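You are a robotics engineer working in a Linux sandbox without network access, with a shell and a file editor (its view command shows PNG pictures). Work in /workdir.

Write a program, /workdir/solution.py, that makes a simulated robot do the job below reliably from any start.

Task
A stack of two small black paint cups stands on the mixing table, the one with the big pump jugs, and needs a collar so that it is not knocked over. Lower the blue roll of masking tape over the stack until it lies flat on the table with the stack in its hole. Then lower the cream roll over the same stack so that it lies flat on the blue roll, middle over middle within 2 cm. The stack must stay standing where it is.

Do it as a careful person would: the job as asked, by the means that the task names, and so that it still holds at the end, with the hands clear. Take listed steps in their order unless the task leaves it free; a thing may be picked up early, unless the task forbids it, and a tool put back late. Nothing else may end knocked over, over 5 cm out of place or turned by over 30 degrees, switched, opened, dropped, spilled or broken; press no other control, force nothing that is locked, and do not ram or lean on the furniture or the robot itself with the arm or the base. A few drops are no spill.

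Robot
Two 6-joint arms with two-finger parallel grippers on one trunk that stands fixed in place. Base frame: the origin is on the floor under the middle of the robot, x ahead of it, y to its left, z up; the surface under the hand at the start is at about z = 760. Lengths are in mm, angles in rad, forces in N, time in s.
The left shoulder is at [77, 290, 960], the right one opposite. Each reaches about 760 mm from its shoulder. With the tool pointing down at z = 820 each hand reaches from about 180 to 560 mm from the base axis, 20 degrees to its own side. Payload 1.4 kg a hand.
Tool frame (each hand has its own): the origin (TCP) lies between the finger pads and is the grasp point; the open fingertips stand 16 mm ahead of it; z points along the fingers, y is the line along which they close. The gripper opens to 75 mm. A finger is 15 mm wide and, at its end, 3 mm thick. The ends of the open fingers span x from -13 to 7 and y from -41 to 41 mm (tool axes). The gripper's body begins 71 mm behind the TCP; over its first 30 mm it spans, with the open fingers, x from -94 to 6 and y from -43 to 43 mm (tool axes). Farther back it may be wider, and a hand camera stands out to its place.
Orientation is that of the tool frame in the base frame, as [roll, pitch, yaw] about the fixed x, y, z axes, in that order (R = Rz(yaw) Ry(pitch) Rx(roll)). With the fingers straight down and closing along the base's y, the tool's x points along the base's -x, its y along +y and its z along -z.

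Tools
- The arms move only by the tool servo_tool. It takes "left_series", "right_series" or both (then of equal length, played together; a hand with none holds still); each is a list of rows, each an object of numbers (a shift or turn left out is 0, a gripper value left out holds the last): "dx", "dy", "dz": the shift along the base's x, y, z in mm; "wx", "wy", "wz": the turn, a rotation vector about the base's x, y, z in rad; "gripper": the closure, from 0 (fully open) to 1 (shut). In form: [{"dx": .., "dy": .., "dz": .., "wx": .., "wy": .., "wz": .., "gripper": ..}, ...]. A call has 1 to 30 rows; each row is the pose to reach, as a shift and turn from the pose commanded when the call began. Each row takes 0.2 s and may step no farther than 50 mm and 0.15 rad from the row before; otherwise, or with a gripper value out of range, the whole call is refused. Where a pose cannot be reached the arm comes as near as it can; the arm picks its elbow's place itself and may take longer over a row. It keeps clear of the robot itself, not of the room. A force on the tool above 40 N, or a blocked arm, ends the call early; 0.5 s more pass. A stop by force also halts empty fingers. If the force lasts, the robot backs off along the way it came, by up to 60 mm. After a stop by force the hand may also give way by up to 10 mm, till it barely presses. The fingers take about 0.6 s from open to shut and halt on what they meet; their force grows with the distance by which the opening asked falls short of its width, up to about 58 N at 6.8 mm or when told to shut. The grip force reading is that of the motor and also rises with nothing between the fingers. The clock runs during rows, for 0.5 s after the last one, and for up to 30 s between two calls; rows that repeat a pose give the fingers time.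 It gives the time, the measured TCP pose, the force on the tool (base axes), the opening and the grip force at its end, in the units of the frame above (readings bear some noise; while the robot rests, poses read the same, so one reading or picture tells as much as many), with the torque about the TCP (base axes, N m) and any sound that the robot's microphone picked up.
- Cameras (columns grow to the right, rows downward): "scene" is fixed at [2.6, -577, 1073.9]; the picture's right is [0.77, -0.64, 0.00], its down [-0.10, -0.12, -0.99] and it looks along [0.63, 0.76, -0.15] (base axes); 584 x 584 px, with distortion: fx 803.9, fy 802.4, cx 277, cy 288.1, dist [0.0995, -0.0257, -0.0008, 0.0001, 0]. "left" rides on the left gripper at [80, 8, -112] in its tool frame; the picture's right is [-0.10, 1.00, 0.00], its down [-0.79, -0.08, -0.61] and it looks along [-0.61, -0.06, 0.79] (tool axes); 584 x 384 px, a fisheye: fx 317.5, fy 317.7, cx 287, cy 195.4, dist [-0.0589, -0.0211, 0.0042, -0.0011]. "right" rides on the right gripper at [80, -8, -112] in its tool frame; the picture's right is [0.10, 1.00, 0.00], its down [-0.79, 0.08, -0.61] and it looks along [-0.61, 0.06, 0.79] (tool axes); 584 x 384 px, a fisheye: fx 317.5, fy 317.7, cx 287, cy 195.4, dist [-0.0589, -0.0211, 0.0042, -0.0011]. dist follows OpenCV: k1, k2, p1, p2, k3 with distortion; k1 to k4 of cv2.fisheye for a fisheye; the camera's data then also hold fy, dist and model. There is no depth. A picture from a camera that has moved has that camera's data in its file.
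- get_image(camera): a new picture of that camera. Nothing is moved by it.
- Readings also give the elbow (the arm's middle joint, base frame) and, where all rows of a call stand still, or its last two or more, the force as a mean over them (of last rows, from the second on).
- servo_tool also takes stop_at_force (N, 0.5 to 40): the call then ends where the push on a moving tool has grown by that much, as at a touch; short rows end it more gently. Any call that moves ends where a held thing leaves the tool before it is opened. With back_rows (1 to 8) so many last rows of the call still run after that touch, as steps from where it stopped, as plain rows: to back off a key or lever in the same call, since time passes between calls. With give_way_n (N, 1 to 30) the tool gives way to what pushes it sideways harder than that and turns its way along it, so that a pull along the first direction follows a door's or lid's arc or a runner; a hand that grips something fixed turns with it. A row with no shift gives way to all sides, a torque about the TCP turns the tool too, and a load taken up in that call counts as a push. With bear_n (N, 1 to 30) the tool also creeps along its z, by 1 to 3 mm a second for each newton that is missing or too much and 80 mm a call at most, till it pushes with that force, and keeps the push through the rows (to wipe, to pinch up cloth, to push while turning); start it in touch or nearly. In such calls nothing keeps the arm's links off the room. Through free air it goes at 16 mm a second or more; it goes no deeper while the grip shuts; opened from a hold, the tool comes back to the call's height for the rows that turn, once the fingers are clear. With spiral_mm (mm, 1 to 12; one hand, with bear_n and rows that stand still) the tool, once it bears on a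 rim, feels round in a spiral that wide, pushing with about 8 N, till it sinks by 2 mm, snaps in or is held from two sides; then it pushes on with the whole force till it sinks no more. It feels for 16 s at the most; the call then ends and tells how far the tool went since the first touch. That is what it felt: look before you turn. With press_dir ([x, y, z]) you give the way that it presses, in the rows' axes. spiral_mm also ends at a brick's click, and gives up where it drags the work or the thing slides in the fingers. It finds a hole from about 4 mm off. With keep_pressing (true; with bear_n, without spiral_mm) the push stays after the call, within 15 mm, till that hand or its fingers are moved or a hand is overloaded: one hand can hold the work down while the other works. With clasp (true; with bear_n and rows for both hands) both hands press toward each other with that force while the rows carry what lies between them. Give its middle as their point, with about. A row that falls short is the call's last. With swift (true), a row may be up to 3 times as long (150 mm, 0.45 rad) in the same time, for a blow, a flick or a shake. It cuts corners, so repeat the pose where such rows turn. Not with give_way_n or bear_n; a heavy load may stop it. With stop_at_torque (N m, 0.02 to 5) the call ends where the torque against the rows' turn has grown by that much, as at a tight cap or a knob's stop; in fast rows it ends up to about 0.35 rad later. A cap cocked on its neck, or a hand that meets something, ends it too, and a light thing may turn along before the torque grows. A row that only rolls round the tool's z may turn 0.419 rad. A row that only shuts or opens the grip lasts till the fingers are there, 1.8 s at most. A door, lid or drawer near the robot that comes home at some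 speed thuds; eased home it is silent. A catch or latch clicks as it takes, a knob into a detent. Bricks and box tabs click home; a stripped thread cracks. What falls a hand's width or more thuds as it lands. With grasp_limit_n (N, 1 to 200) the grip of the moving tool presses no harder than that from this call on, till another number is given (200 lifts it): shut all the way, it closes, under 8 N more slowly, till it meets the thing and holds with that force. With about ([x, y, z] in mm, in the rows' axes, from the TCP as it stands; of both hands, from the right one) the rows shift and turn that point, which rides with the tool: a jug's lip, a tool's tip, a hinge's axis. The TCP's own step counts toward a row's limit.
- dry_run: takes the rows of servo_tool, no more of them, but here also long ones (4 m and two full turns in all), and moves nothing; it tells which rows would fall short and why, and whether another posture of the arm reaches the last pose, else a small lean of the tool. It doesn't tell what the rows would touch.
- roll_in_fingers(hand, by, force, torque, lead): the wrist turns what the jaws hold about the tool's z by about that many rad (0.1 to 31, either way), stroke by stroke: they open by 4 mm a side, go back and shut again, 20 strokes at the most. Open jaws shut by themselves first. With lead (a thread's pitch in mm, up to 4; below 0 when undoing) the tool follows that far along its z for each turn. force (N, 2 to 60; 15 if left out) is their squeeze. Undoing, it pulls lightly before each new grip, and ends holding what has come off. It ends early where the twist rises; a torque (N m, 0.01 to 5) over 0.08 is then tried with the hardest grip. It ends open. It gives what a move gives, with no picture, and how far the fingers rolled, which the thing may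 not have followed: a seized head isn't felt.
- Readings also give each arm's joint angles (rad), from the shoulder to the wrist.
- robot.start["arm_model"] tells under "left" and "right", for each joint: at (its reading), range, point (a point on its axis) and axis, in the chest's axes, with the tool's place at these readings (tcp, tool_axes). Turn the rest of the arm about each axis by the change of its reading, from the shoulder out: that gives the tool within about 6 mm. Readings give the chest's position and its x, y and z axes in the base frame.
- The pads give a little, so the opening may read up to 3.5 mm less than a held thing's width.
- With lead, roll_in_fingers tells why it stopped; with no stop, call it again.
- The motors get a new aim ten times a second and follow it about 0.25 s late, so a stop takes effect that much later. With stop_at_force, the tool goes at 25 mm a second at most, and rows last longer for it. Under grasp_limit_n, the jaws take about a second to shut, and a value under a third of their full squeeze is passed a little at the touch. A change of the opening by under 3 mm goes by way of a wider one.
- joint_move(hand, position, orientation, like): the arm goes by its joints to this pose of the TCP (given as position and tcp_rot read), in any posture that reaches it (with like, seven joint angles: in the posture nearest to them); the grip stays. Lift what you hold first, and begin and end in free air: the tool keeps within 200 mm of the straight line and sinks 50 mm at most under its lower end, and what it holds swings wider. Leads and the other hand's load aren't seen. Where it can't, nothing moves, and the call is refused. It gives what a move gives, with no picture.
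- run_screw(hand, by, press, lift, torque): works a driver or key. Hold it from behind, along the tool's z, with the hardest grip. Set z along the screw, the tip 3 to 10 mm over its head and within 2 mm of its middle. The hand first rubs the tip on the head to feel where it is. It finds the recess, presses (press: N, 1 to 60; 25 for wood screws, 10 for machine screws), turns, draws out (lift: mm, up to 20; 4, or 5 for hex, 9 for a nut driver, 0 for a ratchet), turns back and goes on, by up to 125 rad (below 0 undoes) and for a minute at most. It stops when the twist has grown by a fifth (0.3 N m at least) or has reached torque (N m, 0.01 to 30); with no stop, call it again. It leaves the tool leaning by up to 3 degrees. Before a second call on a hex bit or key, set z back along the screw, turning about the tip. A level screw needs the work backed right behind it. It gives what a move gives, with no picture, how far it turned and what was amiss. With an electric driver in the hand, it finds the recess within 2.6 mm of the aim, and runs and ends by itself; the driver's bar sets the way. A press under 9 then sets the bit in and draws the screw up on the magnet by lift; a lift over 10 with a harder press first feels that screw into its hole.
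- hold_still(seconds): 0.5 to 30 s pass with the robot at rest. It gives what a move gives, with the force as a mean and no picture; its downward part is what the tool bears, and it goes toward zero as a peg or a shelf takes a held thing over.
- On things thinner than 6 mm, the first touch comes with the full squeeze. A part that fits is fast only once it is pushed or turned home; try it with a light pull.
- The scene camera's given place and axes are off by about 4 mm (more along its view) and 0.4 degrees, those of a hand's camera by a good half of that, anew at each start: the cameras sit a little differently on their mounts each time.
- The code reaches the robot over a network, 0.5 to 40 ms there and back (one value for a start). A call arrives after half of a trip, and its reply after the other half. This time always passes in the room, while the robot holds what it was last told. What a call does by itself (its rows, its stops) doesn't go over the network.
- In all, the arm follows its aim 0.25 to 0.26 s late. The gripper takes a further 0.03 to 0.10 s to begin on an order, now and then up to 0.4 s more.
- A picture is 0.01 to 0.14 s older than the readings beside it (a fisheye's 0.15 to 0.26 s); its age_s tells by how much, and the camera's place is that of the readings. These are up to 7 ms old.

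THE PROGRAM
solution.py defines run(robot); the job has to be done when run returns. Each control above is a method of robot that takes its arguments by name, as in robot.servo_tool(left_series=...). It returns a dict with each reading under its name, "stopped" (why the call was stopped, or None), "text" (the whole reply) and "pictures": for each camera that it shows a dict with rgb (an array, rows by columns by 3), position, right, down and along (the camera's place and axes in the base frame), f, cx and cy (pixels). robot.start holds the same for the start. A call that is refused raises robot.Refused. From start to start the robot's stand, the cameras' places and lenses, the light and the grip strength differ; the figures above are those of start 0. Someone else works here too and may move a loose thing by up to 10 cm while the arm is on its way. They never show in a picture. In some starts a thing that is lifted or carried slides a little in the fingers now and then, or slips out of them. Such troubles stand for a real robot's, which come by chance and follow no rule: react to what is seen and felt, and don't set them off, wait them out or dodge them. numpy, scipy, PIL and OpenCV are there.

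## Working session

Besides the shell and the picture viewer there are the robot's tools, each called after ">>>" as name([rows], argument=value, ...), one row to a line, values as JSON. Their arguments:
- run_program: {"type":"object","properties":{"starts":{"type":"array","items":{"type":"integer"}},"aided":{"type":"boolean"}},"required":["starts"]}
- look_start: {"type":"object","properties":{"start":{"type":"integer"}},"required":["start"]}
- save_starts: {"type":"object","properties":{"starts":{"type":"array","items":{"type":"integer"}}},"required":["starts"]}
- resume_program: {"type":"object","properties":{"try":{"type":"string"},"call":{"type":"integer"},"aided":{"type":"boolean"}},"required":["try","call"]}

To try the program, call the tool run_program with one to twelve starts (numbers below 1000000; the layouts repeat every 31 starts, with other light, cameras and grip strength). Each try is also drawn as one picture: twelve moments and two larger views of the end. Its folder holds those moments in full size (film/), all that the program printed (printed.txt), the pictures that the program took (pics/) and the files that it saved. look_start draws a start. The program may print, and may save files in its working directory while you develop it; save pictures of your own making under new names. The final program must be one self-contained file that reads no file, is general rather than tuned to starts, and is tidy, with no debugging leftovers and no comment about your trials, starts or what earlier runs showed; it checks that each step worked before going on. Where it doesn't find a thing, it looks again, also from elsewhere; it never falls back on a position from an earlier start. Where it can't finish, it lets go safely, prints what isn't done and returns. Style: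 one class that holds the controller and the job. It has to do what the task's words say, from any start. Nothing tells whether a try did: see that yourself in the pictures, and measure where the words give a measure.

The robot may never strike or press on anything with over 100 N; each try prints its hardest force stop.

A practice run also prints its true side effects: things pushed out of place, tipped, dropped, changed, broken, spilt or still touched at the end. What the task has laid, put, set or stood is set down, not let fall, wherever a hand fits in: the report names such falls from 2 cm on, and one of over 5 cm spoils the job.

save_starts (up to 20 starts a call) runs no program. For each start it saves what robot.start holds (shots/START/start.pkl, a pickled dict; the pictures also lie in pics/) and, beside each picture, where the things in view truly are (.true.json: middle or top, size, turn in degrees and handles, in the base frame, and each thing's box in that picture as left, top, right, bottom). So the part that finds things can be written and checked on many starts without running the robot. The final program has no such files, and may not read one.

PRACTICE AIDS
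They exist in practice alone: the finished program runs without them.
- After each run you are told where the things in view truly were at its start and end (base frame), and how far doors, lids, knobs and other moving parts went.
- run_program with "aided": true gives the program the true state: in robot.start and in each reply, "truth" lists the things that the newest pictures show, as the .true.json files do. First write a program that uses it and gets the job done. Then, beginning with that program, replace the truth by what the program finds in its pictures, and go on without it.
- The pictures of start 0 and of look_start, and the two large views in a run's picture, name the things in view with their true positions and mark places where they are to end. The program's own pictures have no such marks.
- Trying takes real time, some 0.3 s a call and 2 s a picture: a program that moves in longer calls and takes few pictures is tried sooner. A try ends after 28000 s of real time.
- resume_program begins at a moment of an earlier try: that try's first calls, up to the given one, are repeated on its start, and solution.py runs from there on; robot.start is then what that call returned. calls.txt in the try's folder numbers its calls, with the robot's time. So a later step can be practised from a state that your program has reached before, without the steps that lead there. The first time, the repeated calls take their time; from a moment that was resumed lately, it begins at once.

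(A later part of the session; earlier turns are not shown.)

View /workdir/runs/035_start22/film.png

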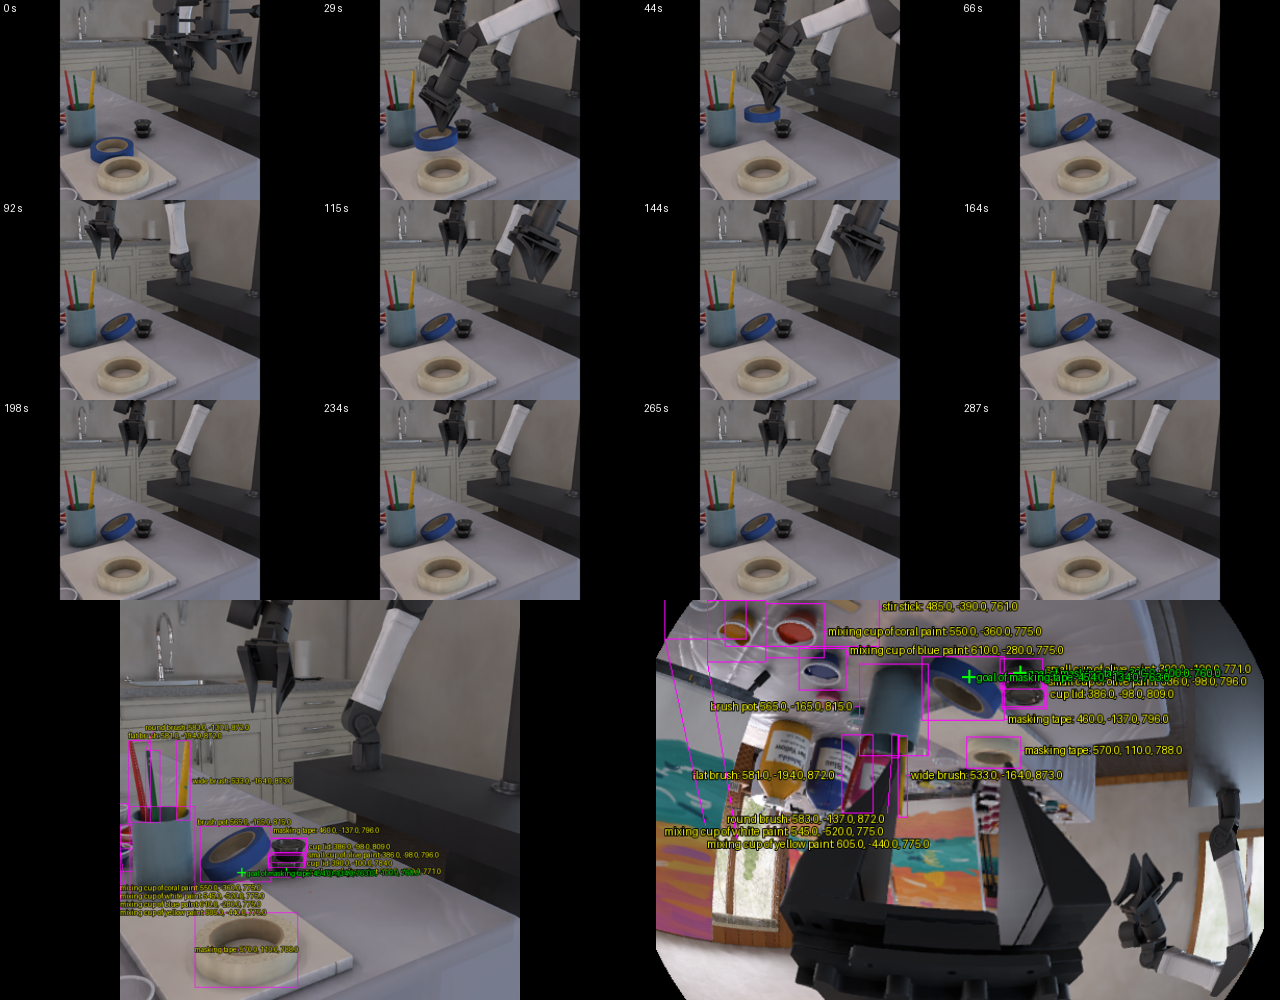

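```bash
cd /workdir && cat dev/build.sh && dev/build.sh final && wc -l solution.py && awk 'length>100 {print FILENAME": "FNR": "length}' solution.py; sed -n 1,420p solution.py
```

```text
#!/bin/bash
cd /workdir; cat dev/part1.py dev/part2.py > dev/job.py
if [ "$1" = final ]; then cp dev/job.py solution.py; else cat dev/job.py dev/tail.py > solution.py; fi
python3 -c "import ast;ast.parse(open('solution.py').read())"
1109 solution.py
"""Collar a stack of two paint cups with the blue, then the cream roll of masking tape.

Each roll is pinched by its wall with a hand that leans back, which adds reach and keeps the
thick part of the inner finger away from the cups. The outlines of the rolls and of the stack
are fitted in the pictures, and one Kalman filter keeps their poses together with the errors of
the hands' readings. The roll goes down in short steps under the eye of the hand that holds it.
A roll that slips out is picked up and laid again, also where it has fallen round the stack.

Lengths are in mm and angles in rad. A pose is a 4x4 matrix; a thing's frame lies in the middle
of its underside, with z along its axis.
"""
import itertools
from functools import partial
from types import SimpleNamespace

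import cv2
import numpy as np
from numpy.linalg import inv, norm
from scipy.spatial.transform import Rotation

DEG = np.pi / 180
UP = np.array([0.0, 0.0, 1.0])
HANDS = ("left", "right")
OTHER_HAND = {"left": "right", "right": "left"}
ROLLS = ("blue", "cream")
THINGS = ROLLS + ("stack", "pot")
# What shows of the stack inside one roll and inside both.
COLLARED = ("top cup", "sunk cup")
NAMES = {"blue": "the blue roll", "cream": "the cream roll", "stack": "the stack of cups"}

TABLE_Z = 760.0
ROLL_RADIUS, CORE_RADIUS, HOLE_RADIUS, ROLL_HEIGHT = 56.0, 41.0, 38.0, 25.0
FOOT_RADIUS, CUP_FLARE, CUP_HEIGHT = 19.2, 0.25, 25.0
LID_RADIUS, RIM_HEIGHT, SKIRT_RADIUS, SKIRT_HEIGHT = 27.6, 22.4, 26.0, 17.8
STACK_HEIGHT = 50.0
POT_RADIUS, POT_HEIGHT = 42.7, 110.0
# Radius and height of the room that each thing takes; the pot's includes its brushes.
BULK = {"blue": (56, 25), "cream": (56, 25), "stack": (29, 50), "pot": (65, 225)}
# Where a roll or the pot, and where the stack, is looked for: ranges of x and y.
WORK_AREA = ((220.0, 740.0), (-380.0, 260.0))
STACK_AREA = ((250.0, 620.0), (-330.0, 260.0))

# What a fit may be off by: across the view (mm), along it (share of the distance), in tilt.
FIT_ERRORS = {"blue": (0.2, 0.004, 0.5 * DEG), "cream": (0.2, 0.004, 0.5 * DEG),
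              "stack": (0.3, 0.015, 2.5 * DEG), "pot": (4.0, 0.05, 4 * DEG)}
# The share of a thing's visible outline that has to match where it is expected, and elsewhere.
LEAST_SUPPORT, NEW_SUPPORT = 0.56, 0.64

MOST_ATTEMPTS, MOST_PUT_BACKS = 12, 2
# The jaws' opening for a roll that lies free, and for one with the stack in its hole.
GRIP_OPENING, SNUG_OPENING = 46.0, 27.0
GRIP_DEPTH = 15.0
# A roll that left the fingers higher than this above its seat does not count as lowered.
LONGEST_FALL = 18.0
# A roll is carried this high above the stack; the loaded hand hangs about SAG under its aim.
HEADROOM = 28.0
CARRY_Z = TABLE_Z + STACK_HEIGHT + HEADROOM
SAG = 10.0
# On its way down a hand stays this far above its aim only where it has met something.
BLOCKED_LAG = 17.0
# How far the stack may have been nudged unseen by the time that a roll gets to it.
STACK_DRIFT = {"blue": 12.0, "cream": 2.0}
# Places (x, y, z, heading, lean) for the left hand to look from; mirrored for the right one.
PARKING = (290, 330, 1000, -45 * DEG, 40 * DEG)
LOOKOUTS = ((330, 150, 1000, -25 * DEG, 25 * DEG), (420, 280, 1010, -45 * DEG, 25 * DEG),
            (270, 200, 1000, -70 * DEG, 15 * DEG), (360, 280, 1020, 5 * DEG, 25 * DEG))
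# Stops on the way to a grip: (ahead, aside, up) from it.
APPROACH = np.array([[-70.0, 0.0, 100.0], [0.0, 0.0, 45.0]])
# Offsets of a held roll from the stack's axis: (ahead, toward the fingers). From the first one
# the hand's camera sees the whole stack; the others make room for the finger in the hole.
VIEWING_OFFSET = np.array([-25.0, -104.0])
ENTRY_OFFSET = np.array([-0.5, 1.5])
SEAT_OFFSET = np.array([-1.0, 5.0])
# Jaws spring wide as they leave a hold; this tilt keeps the inner finger off the top cup then.
RELEASE_TILT = 7 * DEG
# The cream roll goes as near to the blue one's middle as these limits allow.
CREAM_OFFSETS = ((-3.0, 3.0), (2.0, 4.5))
# Balls (x, y, z, radius) in the tool frame that stand for the fingers, gripper and camera.
HAND_BALLS = np.array(
    [(x, side * y, z, radius) for side in (1, -1) for x, y, z, radius in
     ((0, 25, 12, 8), (-8, 28, -8, 14), (0, 35, -50, 16), (-45, 35, -45, 16), (-88, 35, -60, 16))]
    + [(80, 0, -112, 28), (-44, 0, -130, 55), (-44, 0, -220, 65)], float)

# Colour cues: weights on the relative change of red, green and blue across an edge, scaled so
# that a clear edge gives about 1. Relative changes don't depend on brightness or colour cast.
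YELLOWER = np.array([0.5, 0.5, -1.0])
DARKER = np.full(3, -1 / 3)
CREAMIER = np.array([-0.5, 1.5, -1.0])
BROWNER = np.array([1.0, -0.3, -1.0])
TAPE_CUES = {"blue": [-YELLOWER / 0.25], "cream": [CREAMIER / 0.05]}
CORE_CUES = {"blue": [YELLOWER / 0.25], "cream": [BROWNER / 0.08]}
FLOOR_CUES = [-YELLOWER / 0.06]
POT_CUES = [np.array([-1.0, 0.6, 0.4]) / 0.07]
BLACK_CUES = [DARKER / 0.25]
SKIRT_CUES = [-DARKER / 0.2]
CUP_CUES = [DARKER / 0.12, YELLOWER / 0.25, -YELLOWER / 0.15]
# Against the shade in the hole of both rolls the top cup may also look lighter.
SUNK_CUP_CUES = CUP_CUES + [-DARKER / 0.12]


# ---------------------------------------------------------------------------------- geometry

def unit(vector):
    return vector / norm(vector, axis=-1, keepdims=True)


def pose_of(position, rotation=np.eye(3)):
    pose = np.eye(4)
    pose[:3, :3], pose[:3, 3] = rotation, position
    return pose


def nudged(pose, change):
    """The pose after a shift and a turn (six numbers) in its own axes."""
    return pose @ pose_of(change[:3], Rotation.from_rotvec(change[3:]).as_matrix())


def shifted(pose, shift):
    return pose_of(pose[:3, 3] + shift, pose[:3, :3])


def difference(start, end):
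    """Shift and rotation vector, in base axes, that lead from one pose to another."""
    turn = Rotation.from_matrix(end[:3, :3] @ start[:3, :3].T).as_rotvec()
    return np.r_[end[:3, 3] - start[:3, 3], turn]


def transform(pose, points):
    return points @ pose[:3, :3].T + pose[:3, 3]


def slant(pose):
    """Angle between a thing's axis and the vertical."""
    return np.arccos(np.clip(pose[2, 2], -1, 1))


def apart(one, other):
    """Level distance between two poses."""
    return norm(one[:2, 3] - other[:2, 3])


def nearest_between(start, end, point):
    """The spot on a straight way that lies nearest to a point."""
    way = end - start
    return start + way * np.clip((point - start) @ way / max(way @ way, 1e-9), 0, 1)


def inside_thing(name, points):
    """Which points, given in the thing's frame, lie in its material."""
    radius, z = np.hypot(points[..., 0], points[..., 1]), points[..., 2]
    if name in ROLLS:
        return (z > 0) & (z < ROLL_HEIGHT) & (radius > HOLE_RADIUS) & (radius < ROLL_RADIUS)
    if name == "pot":
        return (z > 0) & (z < POT_HEIGHT) & (radius < POT_RADIUS)
    level = z % CUP_HEIGHT
    width = np.where(abs(level - RIM_HEIGHT) < 1.0, LID_RADIUS, FOOT_RADIUS + CUP_FLARE * level)
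    lowest = CUP_HEIGHT if name in COLLARED else 0
    return (z > lowest) & (z < CUP_HEIGHT + RIM_HEIGHT) & (radius < width)


def inside_hand(points, opening, margin=2.0):
    """Which points, given in the tool frame, lie in the wedge-shaped fingers or the gripper."""
    x, out, back = points[..., 0], abs(points[..., 1]) - opening / 2, 16 - points[..., 2]
    thickness = 3 + 0.1 * back + 0.003 * back ** 2
    width = 8 + 0.7 * back + 0.018 * np.maximum(back - 30, 0) ** 2
    finger = ((back > -margin) & (back < 80) & (out > -margin) & (out < thickness + margin)
              & (x < 7 + margin) & (x > -width - margin))
    body = (back > 72) & (back < 260) & (abs(points[..., 1]) < 62) & (x > -96) & (x < 12)
    return finger | body


def level_axes(heading, axis=UP):
    """Columns: ahead along the heading, to its left, and the given axis."""
    left = unit(np.cross(axis, [np.cos(heading), np.sin(heading), 0.0]))
    return np.column_stack([np.cross(left, axis), left, axis])


def tool_axes(heading, lean, axis=UP):
    """A tool that points down the axis, with its fingertips swung ahead by lean."""
    swing = Rotation.from_rotvec([0, -lean, 0]).as_matrix()
    return level_axes(heading, axis) @ swing @ np.diag([-1.0, 1.0, -1.0])


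def grip_axes(grip):
    """Columns: ahead, from the roll's middle toward the fingers, and up."""
    return level_axes(grip.heading) * [1, grip.side, 1]


def grip_pose(roll, grip):
    """The tool pose that pinches a roll's wall on its left (side 1) or right (side -1)."""
    height = ROLL_HEIGHT - GRIP_DEPTH + 16 * np.cos(grip.lean) + 7 * np.sin(grip.lean)
    offset = level_axes(grip.heading, roll[:3, 2]) @ [-4.4, grip.side * 46.5, height]
    return pose_of(roll[:3, 3] + offset, tool_axes(grip.heading, grip.lean, roll[:3, 2]))


def leaning_out(tool, roll, angle):
    """A tool pose turned away from a roll's axis, about the roll's edge under the fingers."""
    outward = unit((tool - roll)[:3, 3] * [1, 1, 0])
    edge = roll[:3, 3] + ROLL_RADIUS * outward
    turn = Rotation.from_rotvec(angle * np.cross(UP, outward)).as_matrix()
    return pose_of(edge, turn) @ shifted(tool, -edge)


def lookout_pose(hand, x, y, z, heading, lean):
    side = 1 if hand == "left" else -1
    return pose_of([x, side * y, z], tool_axes(side * heading, lean))


# ------------------------------------------------------------------------------------ vision

def project(picture, points):
    """Pixels of points given in the camera's frame."""
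    x, y, z = points[..., 0], points[..., 1], points[..., 2]
    k = picture["dist"]
    if picture["model"] == "fisheye":
        off_axis = np.hypot(x, y) + 1e-9
        angle = np.arctan2(off_axis, z)
        scale = angle * np.polyval([k[3], k[2], k[1], k[0], 1], angle ** 2) / off_axis
        u, v = x * scale, y * scale
    else:
        x, y = x / np.maximum(z, 1), y / np.maximum(z, 1)
        square = x * x + y * y
        scale = np.polyval([k[4], k[1], k[0], 1], square)
        u = x * scale + 2 * k[2] * x * y + k[3] * (square + 2 * x * x)
        v = y * scale + 2 * k[3] * x * y + k[2] * (square + 2 * y * y)
    return np.stack([picture["cx"] + picture["f"] * u, picture["cy"] + picture["fy"] * v], -1)


def in_frame(picture, points, pixels):
    height, width = picture["rgb"].shape[:2]
    ahead = points[..., 2] > 0.55 * norm(points, axis=-1)
    return ahead & (pixels > 3).all(-1) & (pixels < [width - 4, height - 4]).all(-1)


def colours_at(image, pixels):
    pixels = np.clip(pixels, -1, 4000).astype(np.float32)
    return cv2.remap(image, pixels[..., 0], pixels[..., 1], cv2.INTER_LINEAR,
                     borderMode=cv2.BORDER_REPLICATE)


def edges_of(name, eye):
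    """The edges that a thing can show to an eye, all in the thing's frame.

    Each is (points, outward, along, free side, cues). The free side is 1 where the air lies
    outward of the edge, -1 where it lies inward, and 0 for a mere change of colour.
    """
    def radial(angles):
        return np.stack([np.cos(angles), np.sin(angles), 0 * angles], -1)

    def circle(radius, z):
        outward = radial(np.linspace(0, 2 * np.pi, int(1.7 * radius), endpoint=False))
        return radius * outward + z * UP, outward, np.cross(UP, outward)

    def near_arc(radius, z, half_angle):
        angles = np.linspace(-half_angle, half_angle, int(half_angle * radius / 1.8))
        outward = radial(np.arctan2(eye[1], eye[0]) + angles)
        return radius * outward + z * UP, outward, np.cross(UP, outward)

    def flanks(radius, flare, low, high):
        z = np.tile(np.linspace(low, high, 5), 2)
        radii = radius + flare * (z - low)
        cosine = np.clip((radii + flare * (eye[2] - z)) / max(norm(eye[:2]), 1), -1, 1)
        outward = radial(np.arctan2(eye[1], eye[0]) + np.repeat([1, -1], 5) * np.arccos(cosine))
        return radii[:, None] * outward + z[:, None] * UP, outward, UP + flare * outward

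    if name in ROLLS:
        outline = (circle(ROLL_RADIUS, ROLL_HEIGHT), circle(ROLL_RADIUS, 0),
                   flanks(ROLL_RADIUS, 0, 3, ROLL_HEIGHT - 3))
        return [edge + (1, TAPE_CUES[name]) for edge in outline] + [
            circle(CORE_RADIUS, ROLL_HEIGHT) + (0, CORE_CUES[name]),
            circle(HOLE_RADIUS, 0) + (-1, FLOOR_CUES)]
    if name == "pot":
        outline = [circle(POT_RADIUS, z) for z in (0, POT_HEIGHT)]
        outline += [flanks(POT_RADIUS, 0, z, z + 16) for z in range(6, 90, 20)]
        return [edge + (1, POT_CUES) for edge in outline]
    edges = [near_arc(FOOT_RADIUS, CUP_HEIGHT, 75 * DEG) + (0, BLACK_CUES),
             near_arc(SKIRT_RADIUS, CUP_HEIGHT + SKIRT_HEIGHT, 40 * DEG) + (0, SKIRT_CUES)]
    cues = SUNK_CUP_CUES if name == "sunk cup" else CUP_CUES
    for foot in (0, CUP_HEIGHT) if name == "stack" else (CUP_HEIGHT,):
        rim = circle(LID_RADIUS, foot + RIM_HEIGHT)
        wall = flanks(FOOT_RADIUS + 4 * CUP_FLARE, CUP_FLARE, foot + 4, foot + 16)
        edges += [rim + (1, cues), wall + (1, cues)]
    return edges


def visible_edges(view, name, pose, others):
    """Edge points of a thing that nothing known hides, and their share of its whole outline.

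    The poses are in the camera's frame.
    """
    eye = inv(pose)[:3, 3]
    near, far = np.r_[0.5:8:0.8, 8:110:3.0][:, None], np.r_[110:400:10.0][:, None]
    others = {other: inv(place) @ pose for other, place in others.items()
              if norm(nearest_between(np.zeros(3), pose[:3, 3], place[:3, 3]) - place[:3, 3]) < 170}
    found, whole = [], 0
    for points, outward, along, free, cues in edges_of(name, eye):
        probes = (points + (free * outward if free else 0.5 * (UP + outward)))[:, None]
        sight = unit(eye - probes)
        keep = ~inside_thing(name, probes + sight * near).any(1)
        if free:
            keep[keep] = ~inside_thing(name, probes[keep] - sight[keep] * near).any(1)
        whole += keep.sum()
        for other, relative in others.items():
            rays = probes[keep] + sight[keep] * (np.r_[near, far] if other == "pot" else near)
            keep[keep] = ~inside_thing(other, transform(relative, rays)).any(1)
        points, outward, along = points[keep], outward[keep], along[keep]
        seen = transform(pose, points)
        keep = in_frame(view.picture, seen, project(view.picture, seen))
        if view.opening is not None:
            depths = np.arange(70.0, 170.0, 2.0)
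            rays = transform(view.mount, unit(seen)[:, None] * depths[:, None])
            before = depths < norm(seen, axis=1)[:, None]
            keep &= ~(inside_hand(rays, view.opening) & before).any(1)
        if keep.any():
            found.append((points[keep], outward[keep], along[keep], np.array(cues)))
    return found, sum(len(edge[0]) for edge in found) / max(whole, 1)


def match_edge(view, pose, edge, span):
    """Look across an edge, up to span pixels, for its cue: pixels, normals and weights."""
    points, outward, along, cues = edge
    pixels = project(view.picture, transform(pose, points))
    tangent = project(view.picture, transform(pose, points + along)) - pixels
    away = project(view.picture, transform(pose, points + outward)) - pixels
    normals = unit(tangent[:, ::-1] * [-1, 1])
    normals *= np.where((normals * away).sum(1) < 0, -1, 1)[:, None]
    offsets = np.arange(-np.ceil(span) - 1.5, np.ceil(span) + 1.6, 0.5)
    lines = pixels[:, None] + normals[:, None] * offsets[None, :, None]
    colours = colours_at(view.sharp, lines)
    change = (colours[:, :-4] - colours[:, 4:]) / colours_at(view.smooth, lines[:, 2:-2])
    strength = (change @ cues.T).max(-1)
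    before, middle, after = strength[:, :-2], strength[:, 1:-1], strength[:, 2:]
    offsets = offsets[3:-3]
    peaks = np.where((middle >= before) & (middle > after), np.minimum(middle, 2), 0)
    best = np.arange(len(points)), (peaks * np.exp(-0.5 * (offsets / span) ** 2)).argmax(1)
    curvature = np.minimum(before[best] - 2 * middle[best] + after[best], -1e-6)
    offset = offsets[best[1]] + 0.25 * np.clip((before[best] - after[best]) / curvature, -1, 1)
    return pixels + normals * offset[:, None], normals, np.clip(peaks[best] - 0.3, 0, 1)


def fit_thing(view, name, guess, others, doubt):
    """Fit a thing's outline to a picture, from a guess of its pose in the camera's frame.

    doubt is the spread allowed to the guess: three shifts and two tilts. The result holds the
    pose, its covariance, the share of the outline in view and the share of that which matches.
    """
    per_mm = view.picture["f"] / norm(guess[:3, 3])
    change = np.zeros(5)

    def pose_at(values):
        return nudged(guess, np.r_[values, 0])

    def misses(values):
        pixels = project(view.picture, transform(pose_at(values), points))
        return ((pixels - targets) * normals).sum(1)

    first = np.clip(1.5 * doubt[0], 3, 9)
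    for turn, reach in enumerate(np.geomspace(first, 1.2, 6)):
        if turn in (0, 3):
            edges, share = visible_edges(view, name, pose_at(change), others)
            if share < 0.15:
                return None
            points = np.concatenate([edge[0] for edge in edges])
        span = max(2.0, reach * per_mm)
        matches = [match_edge(view, pose_at(change), edge, span) for edge in edges]
        targets, normals, weights = map(np.concatenate, zip(*matches))
        for _ in range(3):
            miss = misses(change)
            slopes = np.stack([(misses(change + step) - miss) / 1e-4
                               for step in 1e-4 * np.eye(5)], 1)
            trust = weights / (1 + (miss / (0.35 * span)) ** 2) / (0.5 * span) ** 2
            information = slopes.T @ (slopes * trust[:, None]) + np.diag(doubt ** -2.0)
            change -= np.linalg.solve(information, slopes.T @ (trust * miss) + change / doubt ** 2)
    support = np.mean((weights > 0.25) & (abs(misses(change)) < max(0.9, 0.7 * per_mm)))
    return SimpleNamespace(pose=pose_at(change), covariance=inv(information), share=share,
                           support=support)


def best_fit(fits, least_share):
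    """The fit with the most support among those that show enough of the thing, or None."""
    good = [fit for fit in fits if fit and fit.support > LEAST_SUPPORT and fit.share > least_share]
    return max(good, key=lambda fit: fit.support, default=None)


def contrast_pairs(name):
    """Pairs of spots (radius, angle from the side facing the eye, height) and their cue."""
    near, far = np.linspace(-60, 60, 5) * DEG, np.linspace(90, 270, 7) * DEG
    if name in ROLLS:
        tape, core = TAPE_CUES[name][0], CORE_CUES[name][0]
        return ([((49, a, 25), (65, a, 27), tape) for a in far]
                + [((56, a, 10), (63, a, -4), tape) for a in near]
                + [((38, a, 19), (49, a, 25), core / 2) for a in far[1:-1]]
                + [((38, a, 19), (49, a + np.pi, 25), core / 2) for a in far[1:-1]])
    if name == "pot":
        return ([((41, a, z), (52, np.copysign(np.pi / 2, a), z), POT_CUES[0] / 2)
                 for a in near[[0, 4]] for z in (20, 45, 70, 95)]
                + [((40, a, 10), (48, a, -5), POT_CUES[0] / 2) for a in near]
                + [((34, a, 108), (50, a, 116), POT_CUES[0] / 2) for a in far[1:-1]])
    dark = DARKER / 0.4
    if name in COLLARED:
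        return ([((20, a, 28), (24, a, 22), dark) for a in near]
                + [((21, a, 32), (28, a, 47), dark) for a in near[1:-1]])
    return ([((21, a, 47), (38, a, 51), dark) for a in far]
            + [((21, a, z), (38, np.copysign(np.pi / 2, a), z), dark)
               for a in near[[0, 1, 3, 4]] for z in (8, 31)]
            + [((20, a, 7), (40, a, -2), dark) for a in near])


def likely_places(view, camera, name, area, heights, count):
    """The poses in an area at which the colours best suit an upright thing, best first."""
    grid = np.stack(np.meshgrid(np.arange(*area[0], 5.0), np.arange(*area[1], 5.0), [0.0]), -1)
    places = grid.reshape(-1, 3)
    toward = unit((camera[:3, 3] - places) * [1, 1, 0] + 1e-6)
    aside = np.cross(UP, toward)
    pairs = contrast_pairs(name)
    radius, angle, z = np.array([pair[:2] for pair in pairs], float).reshape(-1, 3).T
    spots = (places[:, None] + z[:, None] * UP + toward[:, None] * (radius * np.cos(angle))[:, None]
             + aside[:, None] * (radius * np.sin(angle))[:, None])
    cues = np.array([pair[2] for pair in pairs])
    scores = []
```

```bash
cd /workdir && sed -n 420,780p solution.py
```

```text
    scores = []
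    for height in heights:
        seen = transform(inv(camera), spots + height * UP)
        pixels = project(view.picture, seen)
        shades = np.log(colours_at(view.sharp, pixels))
        shown = in_frame(view.picture, seen, pixels)
        votes = np.clip(((shades[:, 0::2] - shades[:, 1::2]) * cues).sum(-1), -1, 1)
        scores.append((votes * (shown[:, 0::2] & shown[:, 1::2])).mean(1))
    score, level = np.max(scores, 0), np.argmax(scores, 0)
    best = []
    while len(best) < count and score.max() > 0.3:
        index = score.argmax()
        best.append(pose_of(places[index] + heights[level[index]] * UP))
        score[norm(places - places[index], axis=1) < 14] = 0
    return best


def leaning_places(stack):
    """Poses of a roll that leans on the stack with its edge on the table."""
    tilt = 35 * DEG
    leaning = [nudged(pose_of([out, 0, ROLL_RADIUS * np.sin(tilt)]), [0, 0, 0, 0, tilt, 0])
               for out in (10, 35)]
    return [nudged(stack, [0, 0, 0, 0, 0, around * DEG]) @ pose
            for around in range(0, 360, 30) for pose in leaning]


def make_view(picture, tool=None, opening=None):
    """A picture made ready for fitting; tool is the read pose of the hand that took it."""
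    axes = np.array([picture["right"], picture["down"], picture["along"]]).T
    camera = pose_of(picture["position"], Rotation.from_matrix(axes).as_matrix())
    anchor = camera if tool is None else tool
    image = picture["rgb"].astype(np.float32) + 8
    return SimpleNamespace(picture=picture, anchor=anchor, mount=inv(anchor) @ camera,
                           opening=opening, sharp=cv2.GaussianBlur(image, (0, 0), 0.7),
                           smooth=cv2.GaussianBlur(image, (0, 0), 4.0))


# --------------------------------------------------------------------------------------- job

class CollarJob:
    """Finds the things, keeps track of them, and lays the two rolls round the stack."""

    def __init__(self, robot):
        self.robot = robot
        self.reading = robot.start
        self.arms = robot.start["arm_model"]
        self.aim = {hand: self.read_pose(hand) for hand in HANDS}
        self.parked = dict.fromkeys(HANDS, False)
        self.holder = {}
        self.fallen = set()
        self.homes = {}
        self.put_backs = 0
        self.sag = SAG
        # The filter holds a correction for each camera's carrier and a pose for each thing;
        # a held roll's pose is kept in the frame of its hand.
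        names = HANDS + ("scene",) + THINGS
        self.slots = {name: slice(6 * index, 6 * index + 6) for index, name in enumerate(names)}
        self.covariance = np.zeros((6 * len(names), 6 * len(names)))
        self.poses = {}
        self.reset("scene", np.eye(4), [4, 4, 6], 0.4 * DEG)
        for hand in HANDS:
            self.reset(hand, np.eye(4), [6, 6, 6], 3 * DEG)

    # ------------------------------------------------------------------------------- tracking

    def reset(self, name, pose, shift, turn):
        slot = self.slots[name]
        self.poses[name] = pose
        self.covariance[slot, :] = self.covariance[:, slot] = 0
        self.loosen(name, shift, turn)

    def loosen(self, name, shift, turn):
        slot = self.slots[name]
        self.covariance[slot, slot] += np.diag(np.r_[np.ones(3) * shift, np.ones(3) * turn] ** 2)

    def note_move(self, hand, went):
        """Play and give in the joints change a hand's error as it moves."""
        way, swing = norm(went[:3]), norm(went[3:])
        self.loosen(hand, min(0.4 + 0.03 * way + 3 * swing, 7),
                    min(0.1 + 0.006 * way + 3 * swing, 3) * DEG)

    def note_grasp(self, roll, hand):
        self.reset(roll, inv(self.tool(hand)) @ self.place(roll), 3, 3 * DEG)
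        self.holder[roll] = hand
        self.fallen.discard(roll)

    def note_release(self, roll):
        """A roll that is let go stays about where it was; a lost one has to be found anew."""
        self.reset(roll, self.place(roll), 4, 3 * DEG)
        self.loosen("stack", [4, 4, 0], 0)
        if not self.holding(self.holder.pop(roll)):
            print(f"{NAMES[roll].capitalize()} slipped out of the fingers.")
            if self.poses.pop(roll)[2, 3] - self.seat(roll)[2, 3] > LONGEST_FALL:
                self.fallen.add(roll)

    def read_pose(self, hand):
        rotation = Rotation.from_euler("xyz", self.reading[f"{hand}_tcp_rot"]).as_matrix()
        return pose_of(self.reading[f"{hand}_position"], rotation)

    def opening(self, hand):
        return self.reading[f"{hand}_grip_width"]

    def tool(self, hand):
        """Where the hand truly is."""
        return self.read_pose(hand) @ self.poses[hand]

    def place(self, name, poses=None):
        """Where a thing truly is."""
        poses = poses or self.poses
        hand = self.holder.get(name)
        return self.read_pose(hand) @ poses[hand] @ poses[name] if hand else poses[name]

    def camera(self, view, poses=None):
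        return view.anchor @ (poses or self.poses)[view.name] @ view.mount

    def known(self, but=()):
        return [name for name in THINGS if name in self.poses and name not in but]

    def round_stack(self, roll):
        """Whether a roll has been let go with the stack's axis in its hole."""
        return (roll in self.poses and "stack" in self.poses and roll not in self.holder
                and apart(self.place(roll), self.place("stack")) < 25)

    def shape(self, name):
        """Inside a roll only the top cup shows, and it may sit off the lower one."""
        collars = sum(map(self.round_stack, ROLLS))
        return COLLARED[collars - 1] if name == "stack" and collars else name

    def changed_poses(self, change):
        return {name: nudged(pose, change[self.slots[name]]) if change[self.slots[name]].any()
                else pose for name, pose in self.poses.items()}

    def mismatch(self, view, name, seen, change):
        """How the expected pose of a thing differs from a seen one, and the slopes of that."""
        def gap(values):
            poses = self.changed_poses(values)
            relative = inv(self.camera(view, poses) @ seen) @ self.place(name, poses)
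            return np.r_[relative[:3, 3], -relative[1, 2], relative[0, 2]]

        now, slopes = gap(change), np.zeros((5, len(change)))
        for part in {view.name, name, self.holder.get(name, name)}:
            for index in range(len(change))[self.slots[part]]:
                slopes[:, index] = (gap(change + 1e-4 * np.eye(len(change))[index]) - now) / 1e-4
        return now, slopes

    def fuse(self, view, name, fit):
        """Take a fit into the filter, unless it lies too far from what was expected."""
        ray = fit.pose[:3, :3].T @ fit.pose[:3, 3]
        across, along, tilt = FIT_ERRORS[name]
        along += min(0.25 * norm(ray) / (view.picture["f"] * BULK[name][0] * fit.share ** 4), 0.1)
        noise = fit.covariance + np.diag([(across + 0.001 * norm(ray)) ** 2] * 3 + [tilt ** 2] * 2)
        noise[:3, :3] += np.outer(ray, ray) * along ** 2
        change = np.zeros(len(self.covariance))
        for _ in range(3):
            gap, slopes = self.mismatch(view, name, fit.pose, change)
            surprise = slopes @ change - gap
            weight = inv(slopes @ self.covariance @ slopes.T + noise)
            gain = self.covariance @ slopes.T @ weight
            change = gain @ surprise
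        if surprise @ weight @ surprise > 30:
            return False
        self.poses = self.changed_poses(change)
        self.covariance -= gain @ slopes @ self.covariance
        self.covariance = (self.covariance + self.covariance.T) / 2
        return True

    def adopt(self, view, name, fit):
        """Start a thing's track afresh from a fit, if that is a convincing one."""
        pose = self.camera(view) @ fit.pose
        crowded = any(apart(pose, self.place(other)) < 70
                      for other in self.known(but=[name, *self.holder]))
        if (fit.support < NEW_SUPPORT or fit.share < (0.5 if name in ROLLS else 0.7)
                or crowded and self.shape(name) in ("stack", "pot")):
            return False
        before = dict(self.poses), self.covariance.copy()
        if name in self.holder:
            self.reset(name, inv(self.tool(self.holder[name])) @ pose, 10, 10 * DEG)
        elif name in ROLLS and slant(pose) > 9 * DEG:
            self.reset(name, pose, [60, 60, 15], 10 * DEG)
        else:
            z, spread, tilt = (TABLE_Z + 12, 12, 1.5) if name in ROLLS else (TABLE_Z, 1, 0.2)
            self.reset(name, pose_of([*pose[:2, 3], z]), [60, 60, spread], tilt * DEG)
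        if self.fuse(view, name, fit):
            return True
        self.poses, self.covariance = before
        return False

    # -------------------------------------------------------------------------------- looking

    def take_view(self, camera):
        picture = self.robot.get_image(camera=camera)["pictures"][camera]
        view = (make_view(picture) if camera == "scene"
                else make_view(picture, self.read_pose(camera), self.opening(camera)))
        view.name = camera
        return view

    def fits(self, view, name, guesses, doubt):
        """Fit a thing from each of several guesses of its true pose."""
        to_camera = inv(self.camera(view))
        others = {other: to_camera @ self.place(other) for other in self.known(but=[name])}
        return [fit_thing(view, self.shape(name), to_camera @ guess, others, np.array(doubt))
                for guess in guesses]

    def follow(self, view, name):
        """Fit a known thing where it is expected; a part of it will do if that matches well."""
        place = self.place(name)
        expected = inv(self.camera(view)) @ place
        slopes = self.mismatch(view, name, expected, np.zeros(len(self.covariance)))[1]
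        spread = np.sqrt(np.diag(slopes @ self.covariance @ slopes.T))
        doubt = 2 * spread + [1.5, 1.5, 1.5, 1 * DEG, 1 * DEG]
        doubt[:2] = reach = doubt[:2].max()
        fits = self.fits(view, name, [place], doubt)
        fit = best_fit(fits, 0.24 if name in ROLLS else 0.45)
        if reach < 8 or name in ROLLS and fit and fit.support > 0.78:
            return fit
        area = place[:2, 3:] + 1.5 * reach * np.array([-1, 1])
        heights = place[2, 3] + doubt[2] * np.array([-1, 0, 1])
        guesses = likely_places(view, self.camera(view), self.shape(name), area, heights, 3)
        return best_fit(fits + self.fits(view, name, guesses, doubt), 0.5)

    def search(self, view, name):
        """Fit a thing wherever the picture suggests it; a collared stack stays in its collar."""
        area = STACK_AREA if name == "stack" else WORK_AREA
        heights = TABLE_Z + np.array([-12, 10, 32] if name in ROLLS else [-15, 0, 15])
        if self.shape(name) in COLLARED:
            collar = self.place(next(filter(self.round_stack, ROLLS)))
            area, heights = collar[:2, 3:] + [-15, 16], [TABLE_Z]
        guesses = likely_places(view, self.camera(view), self.shape(name), area, heights, 5)
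        fit = best_fit(self.fits(view, name, guesses, [12, 12, 8, 4 * DEG, 4 * DEG]), 0.5)
        if not fit and name in self.fallen:
            guesses = leaning_places(self.place("stack"))
            fit = best_fit(self.fits(view, name, guesses, [12, 12, 8, 10 * DEG, 10 * DEG]), 0.5)
        return fit

    def search_hand(self, view, roll):
        """Fit a held roll that may have slid or swung between the fingers."""
        tool = self.tool(self.holder[roll])
        guesses = [nudged(tool, np.r_[0, 0, slide + 12, 0, swing * DEG, 0])
                   @ pose_of([0, 0, -12]) @ self.poses[roll]
                   for slide in (0, 7) for swing in range(-36, 37, 9)]
        return best_fit(self.fits(view, roll, guesses, [5, 5, 5, 5 * DEG, 5 * DEG]), 0.4)

    def look(self, camera, wanted=()):
        """Take a picture and return the things seen in it.

        A wanted thing, or the roll in the camera's own hand, is also searched for where it is
        not clearly at its expected place.
        """
        view, seen = self.take_view(camera), set()
        for name in self.known():
            self.loosen(name, *((0.5, 0.5 * DEG) if name in self.holder else (0.2, 0.02 * DEG)))
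        # Clear outlines of things that are not in doubt come first: they pin down the camera.
        for name in sorted(THINGS, key=lambda name: (self.shape(name) in (*COLLARED, "pot"),
                                                     name in wanted, name not in self.holder)):
            own = self.holder.get(name) == camera
            sought = own or name in wanted and name not in self.holder
            fit = self.follow(view, name) if name in self.poses else None
            if fit and (fit.support > 0.75 or not sought) and self.fuse(view, name, fit):
                seen.add(name)
            elif sought:
                found = self.search_hand(view, name) if own else self.search(view, name)
                if not fit or found and found.support > fit.support + 0.05:
                    fit = found
                if fit and (name in self.poses and self.fuse(view, name, fit)
                            or self.adopt(view, name, fit)):
                    seen.add(name)
        return seen

    def look_round(self, needed):
        """Look from one place after another till the things are seen; returns the missing ones."""
        missing = set(needed)
        for lookout, hand in itertools.product(LOOKOUTS, HANDS):
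            if missing:
                self.travel(hand, lookout_pose(hand, *lookout))
                missing -= self.look(hand, missing)
                self.park([hand])
        return missing

    def survey(self, needed):
        """Park the hands and look with all cameras, then from elsewhere; returns the missing."""
        self.park(HANDS)
        missing = {*needed, "pot"}
        for camera in ("scene",) + HANDS:
            missing -= self.look(camera, {*needed, *missing})
        return self.look_round(missing - {"pot"})

    # --------------------------------------------------------------------------------- moving

    def servo(self, moves, opening=None, pace=22.0):
        """Shift and turn the aims of the hands smoothly; False where that was cut short."""
        count = max(max(norm(move[:3]) / pace, norm(move[3:]) / 0.06) for move in moves.values())
        count = int(np.clip(np.ceil(count), 2, 28))
        shares = np.r_[(1 - np.cos(np.pi * np.arange(1, count + 1) / count)) / 2, 1]
        extra = {} if opening is None else {"gripper": 1 - opening / 75}
        keys = ("dx", "dy", "dz", "wx", "wy", "wz")
        series = {f"{hand}_series": [dict(zip(keys, map(float, share * move)), **extra)
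                                     for share in shares] for hand, move in moves.items()}
        before = {hand: self.read_pose(hand) for hand in HANDS}
        try:
            self.reading = self.robot.servo_tool(**series)
        except self.robot.Refused:
            return False
        done = not self.reading["stopped"] and "out of reach" not in self.reading["text"]
        for hand, move in moves.items():
            turn = Rotation.from_rotvec(move[3:]).as_matrix()
            aim = pose_of(self.aim[hand][:3, 3] + move[:3], turn @ self.aim[hand][:3, :3])
            self.aim[hand] = aim if done else self.read_pose(hand)
            self.parked[hand] = False
            self.note_move(hand, difference(before[hand], self.read_pose(hand)))
        return done

    def travel(self, hand, target, opening=None, pace=22.0):
        """Aim the hand at a true pose; friction leaves it a few mm off."""
        move = difference(self.aim[hand], target @ inv(self.poses[hand]))
        return self.servo({hand: move}, opening, pace)

    def step(self, hand, gap, down):
        """Go down by so much and close most of the rest of a gap; friction forbids all of it."""
        move = gap * [0.7, 0.7, 0, 0.5, 0.5, 0.5]
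        move[2] = -down
        return self.servo({hand: move}, pace=4.0)

    def set_opening(self, hand, opening):
        rows = [{"gripper": 1 - opening / 75}] * 4
        self.reading = self.robot.servo_tool(**{f"{hand}_series": rows})

    def rise(self, hand, height):
        """Go straight up till the TCP is at that height."""
        start = self.tool(hand)
        for _ in range(5):
            gap = difference(self.tool(hand), shifted(start, (height - start[2, 3]) * UP))
            if gap[2] < 4:
                return True
            if not self.servo({hand: gap * [0.7, 0.7, 1, 0, 0, 0]}, pace=10.0):
                break
        return False

    def park(self, hands):
        """Take empty hands to their own sides, from where they overlook the table."""
        moves = {}
        for hand in hands:
            if not self.parked[hand]:
                self.rise(hand, TABLE_Z + 130)
                moves[hand] = difference(self.aim[hand], lookout_pose(hand, *PARKING))
        if moves:
            self.parked.update(dict.fromkeys(moves, self.servo(moves, GRIP_OPENING)))

    # ------------------------------------------------------------------------------- planning

    def bearing(self, hand, pose):
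        """The direction from the arm's first joint to a pose."""
        x, y = pose[:2, 3] - self.arms[hand]["point"][0][:2]
        return np.arctan2(y, x)

    def reach_left(self, hand, tool):
        """How much farther the arm could stretch with the hand at a true pose."""
        base, shoulder, _, elbow, wrist = np.array(self.arms[hand]["point"][:5])
        tool = shifted(tool @ inv(self.poses[hand]), -np.array(self.reading["chest position"]))
        centre = transform(tool, np.array([-44.0, 0.0, -166.5]))
        outward = unit(centre[:2] - base[:2])
        span = np.array([norm(centre[:2] - base[:2]) - norm(shoulder[:2] - base[:2]),
```

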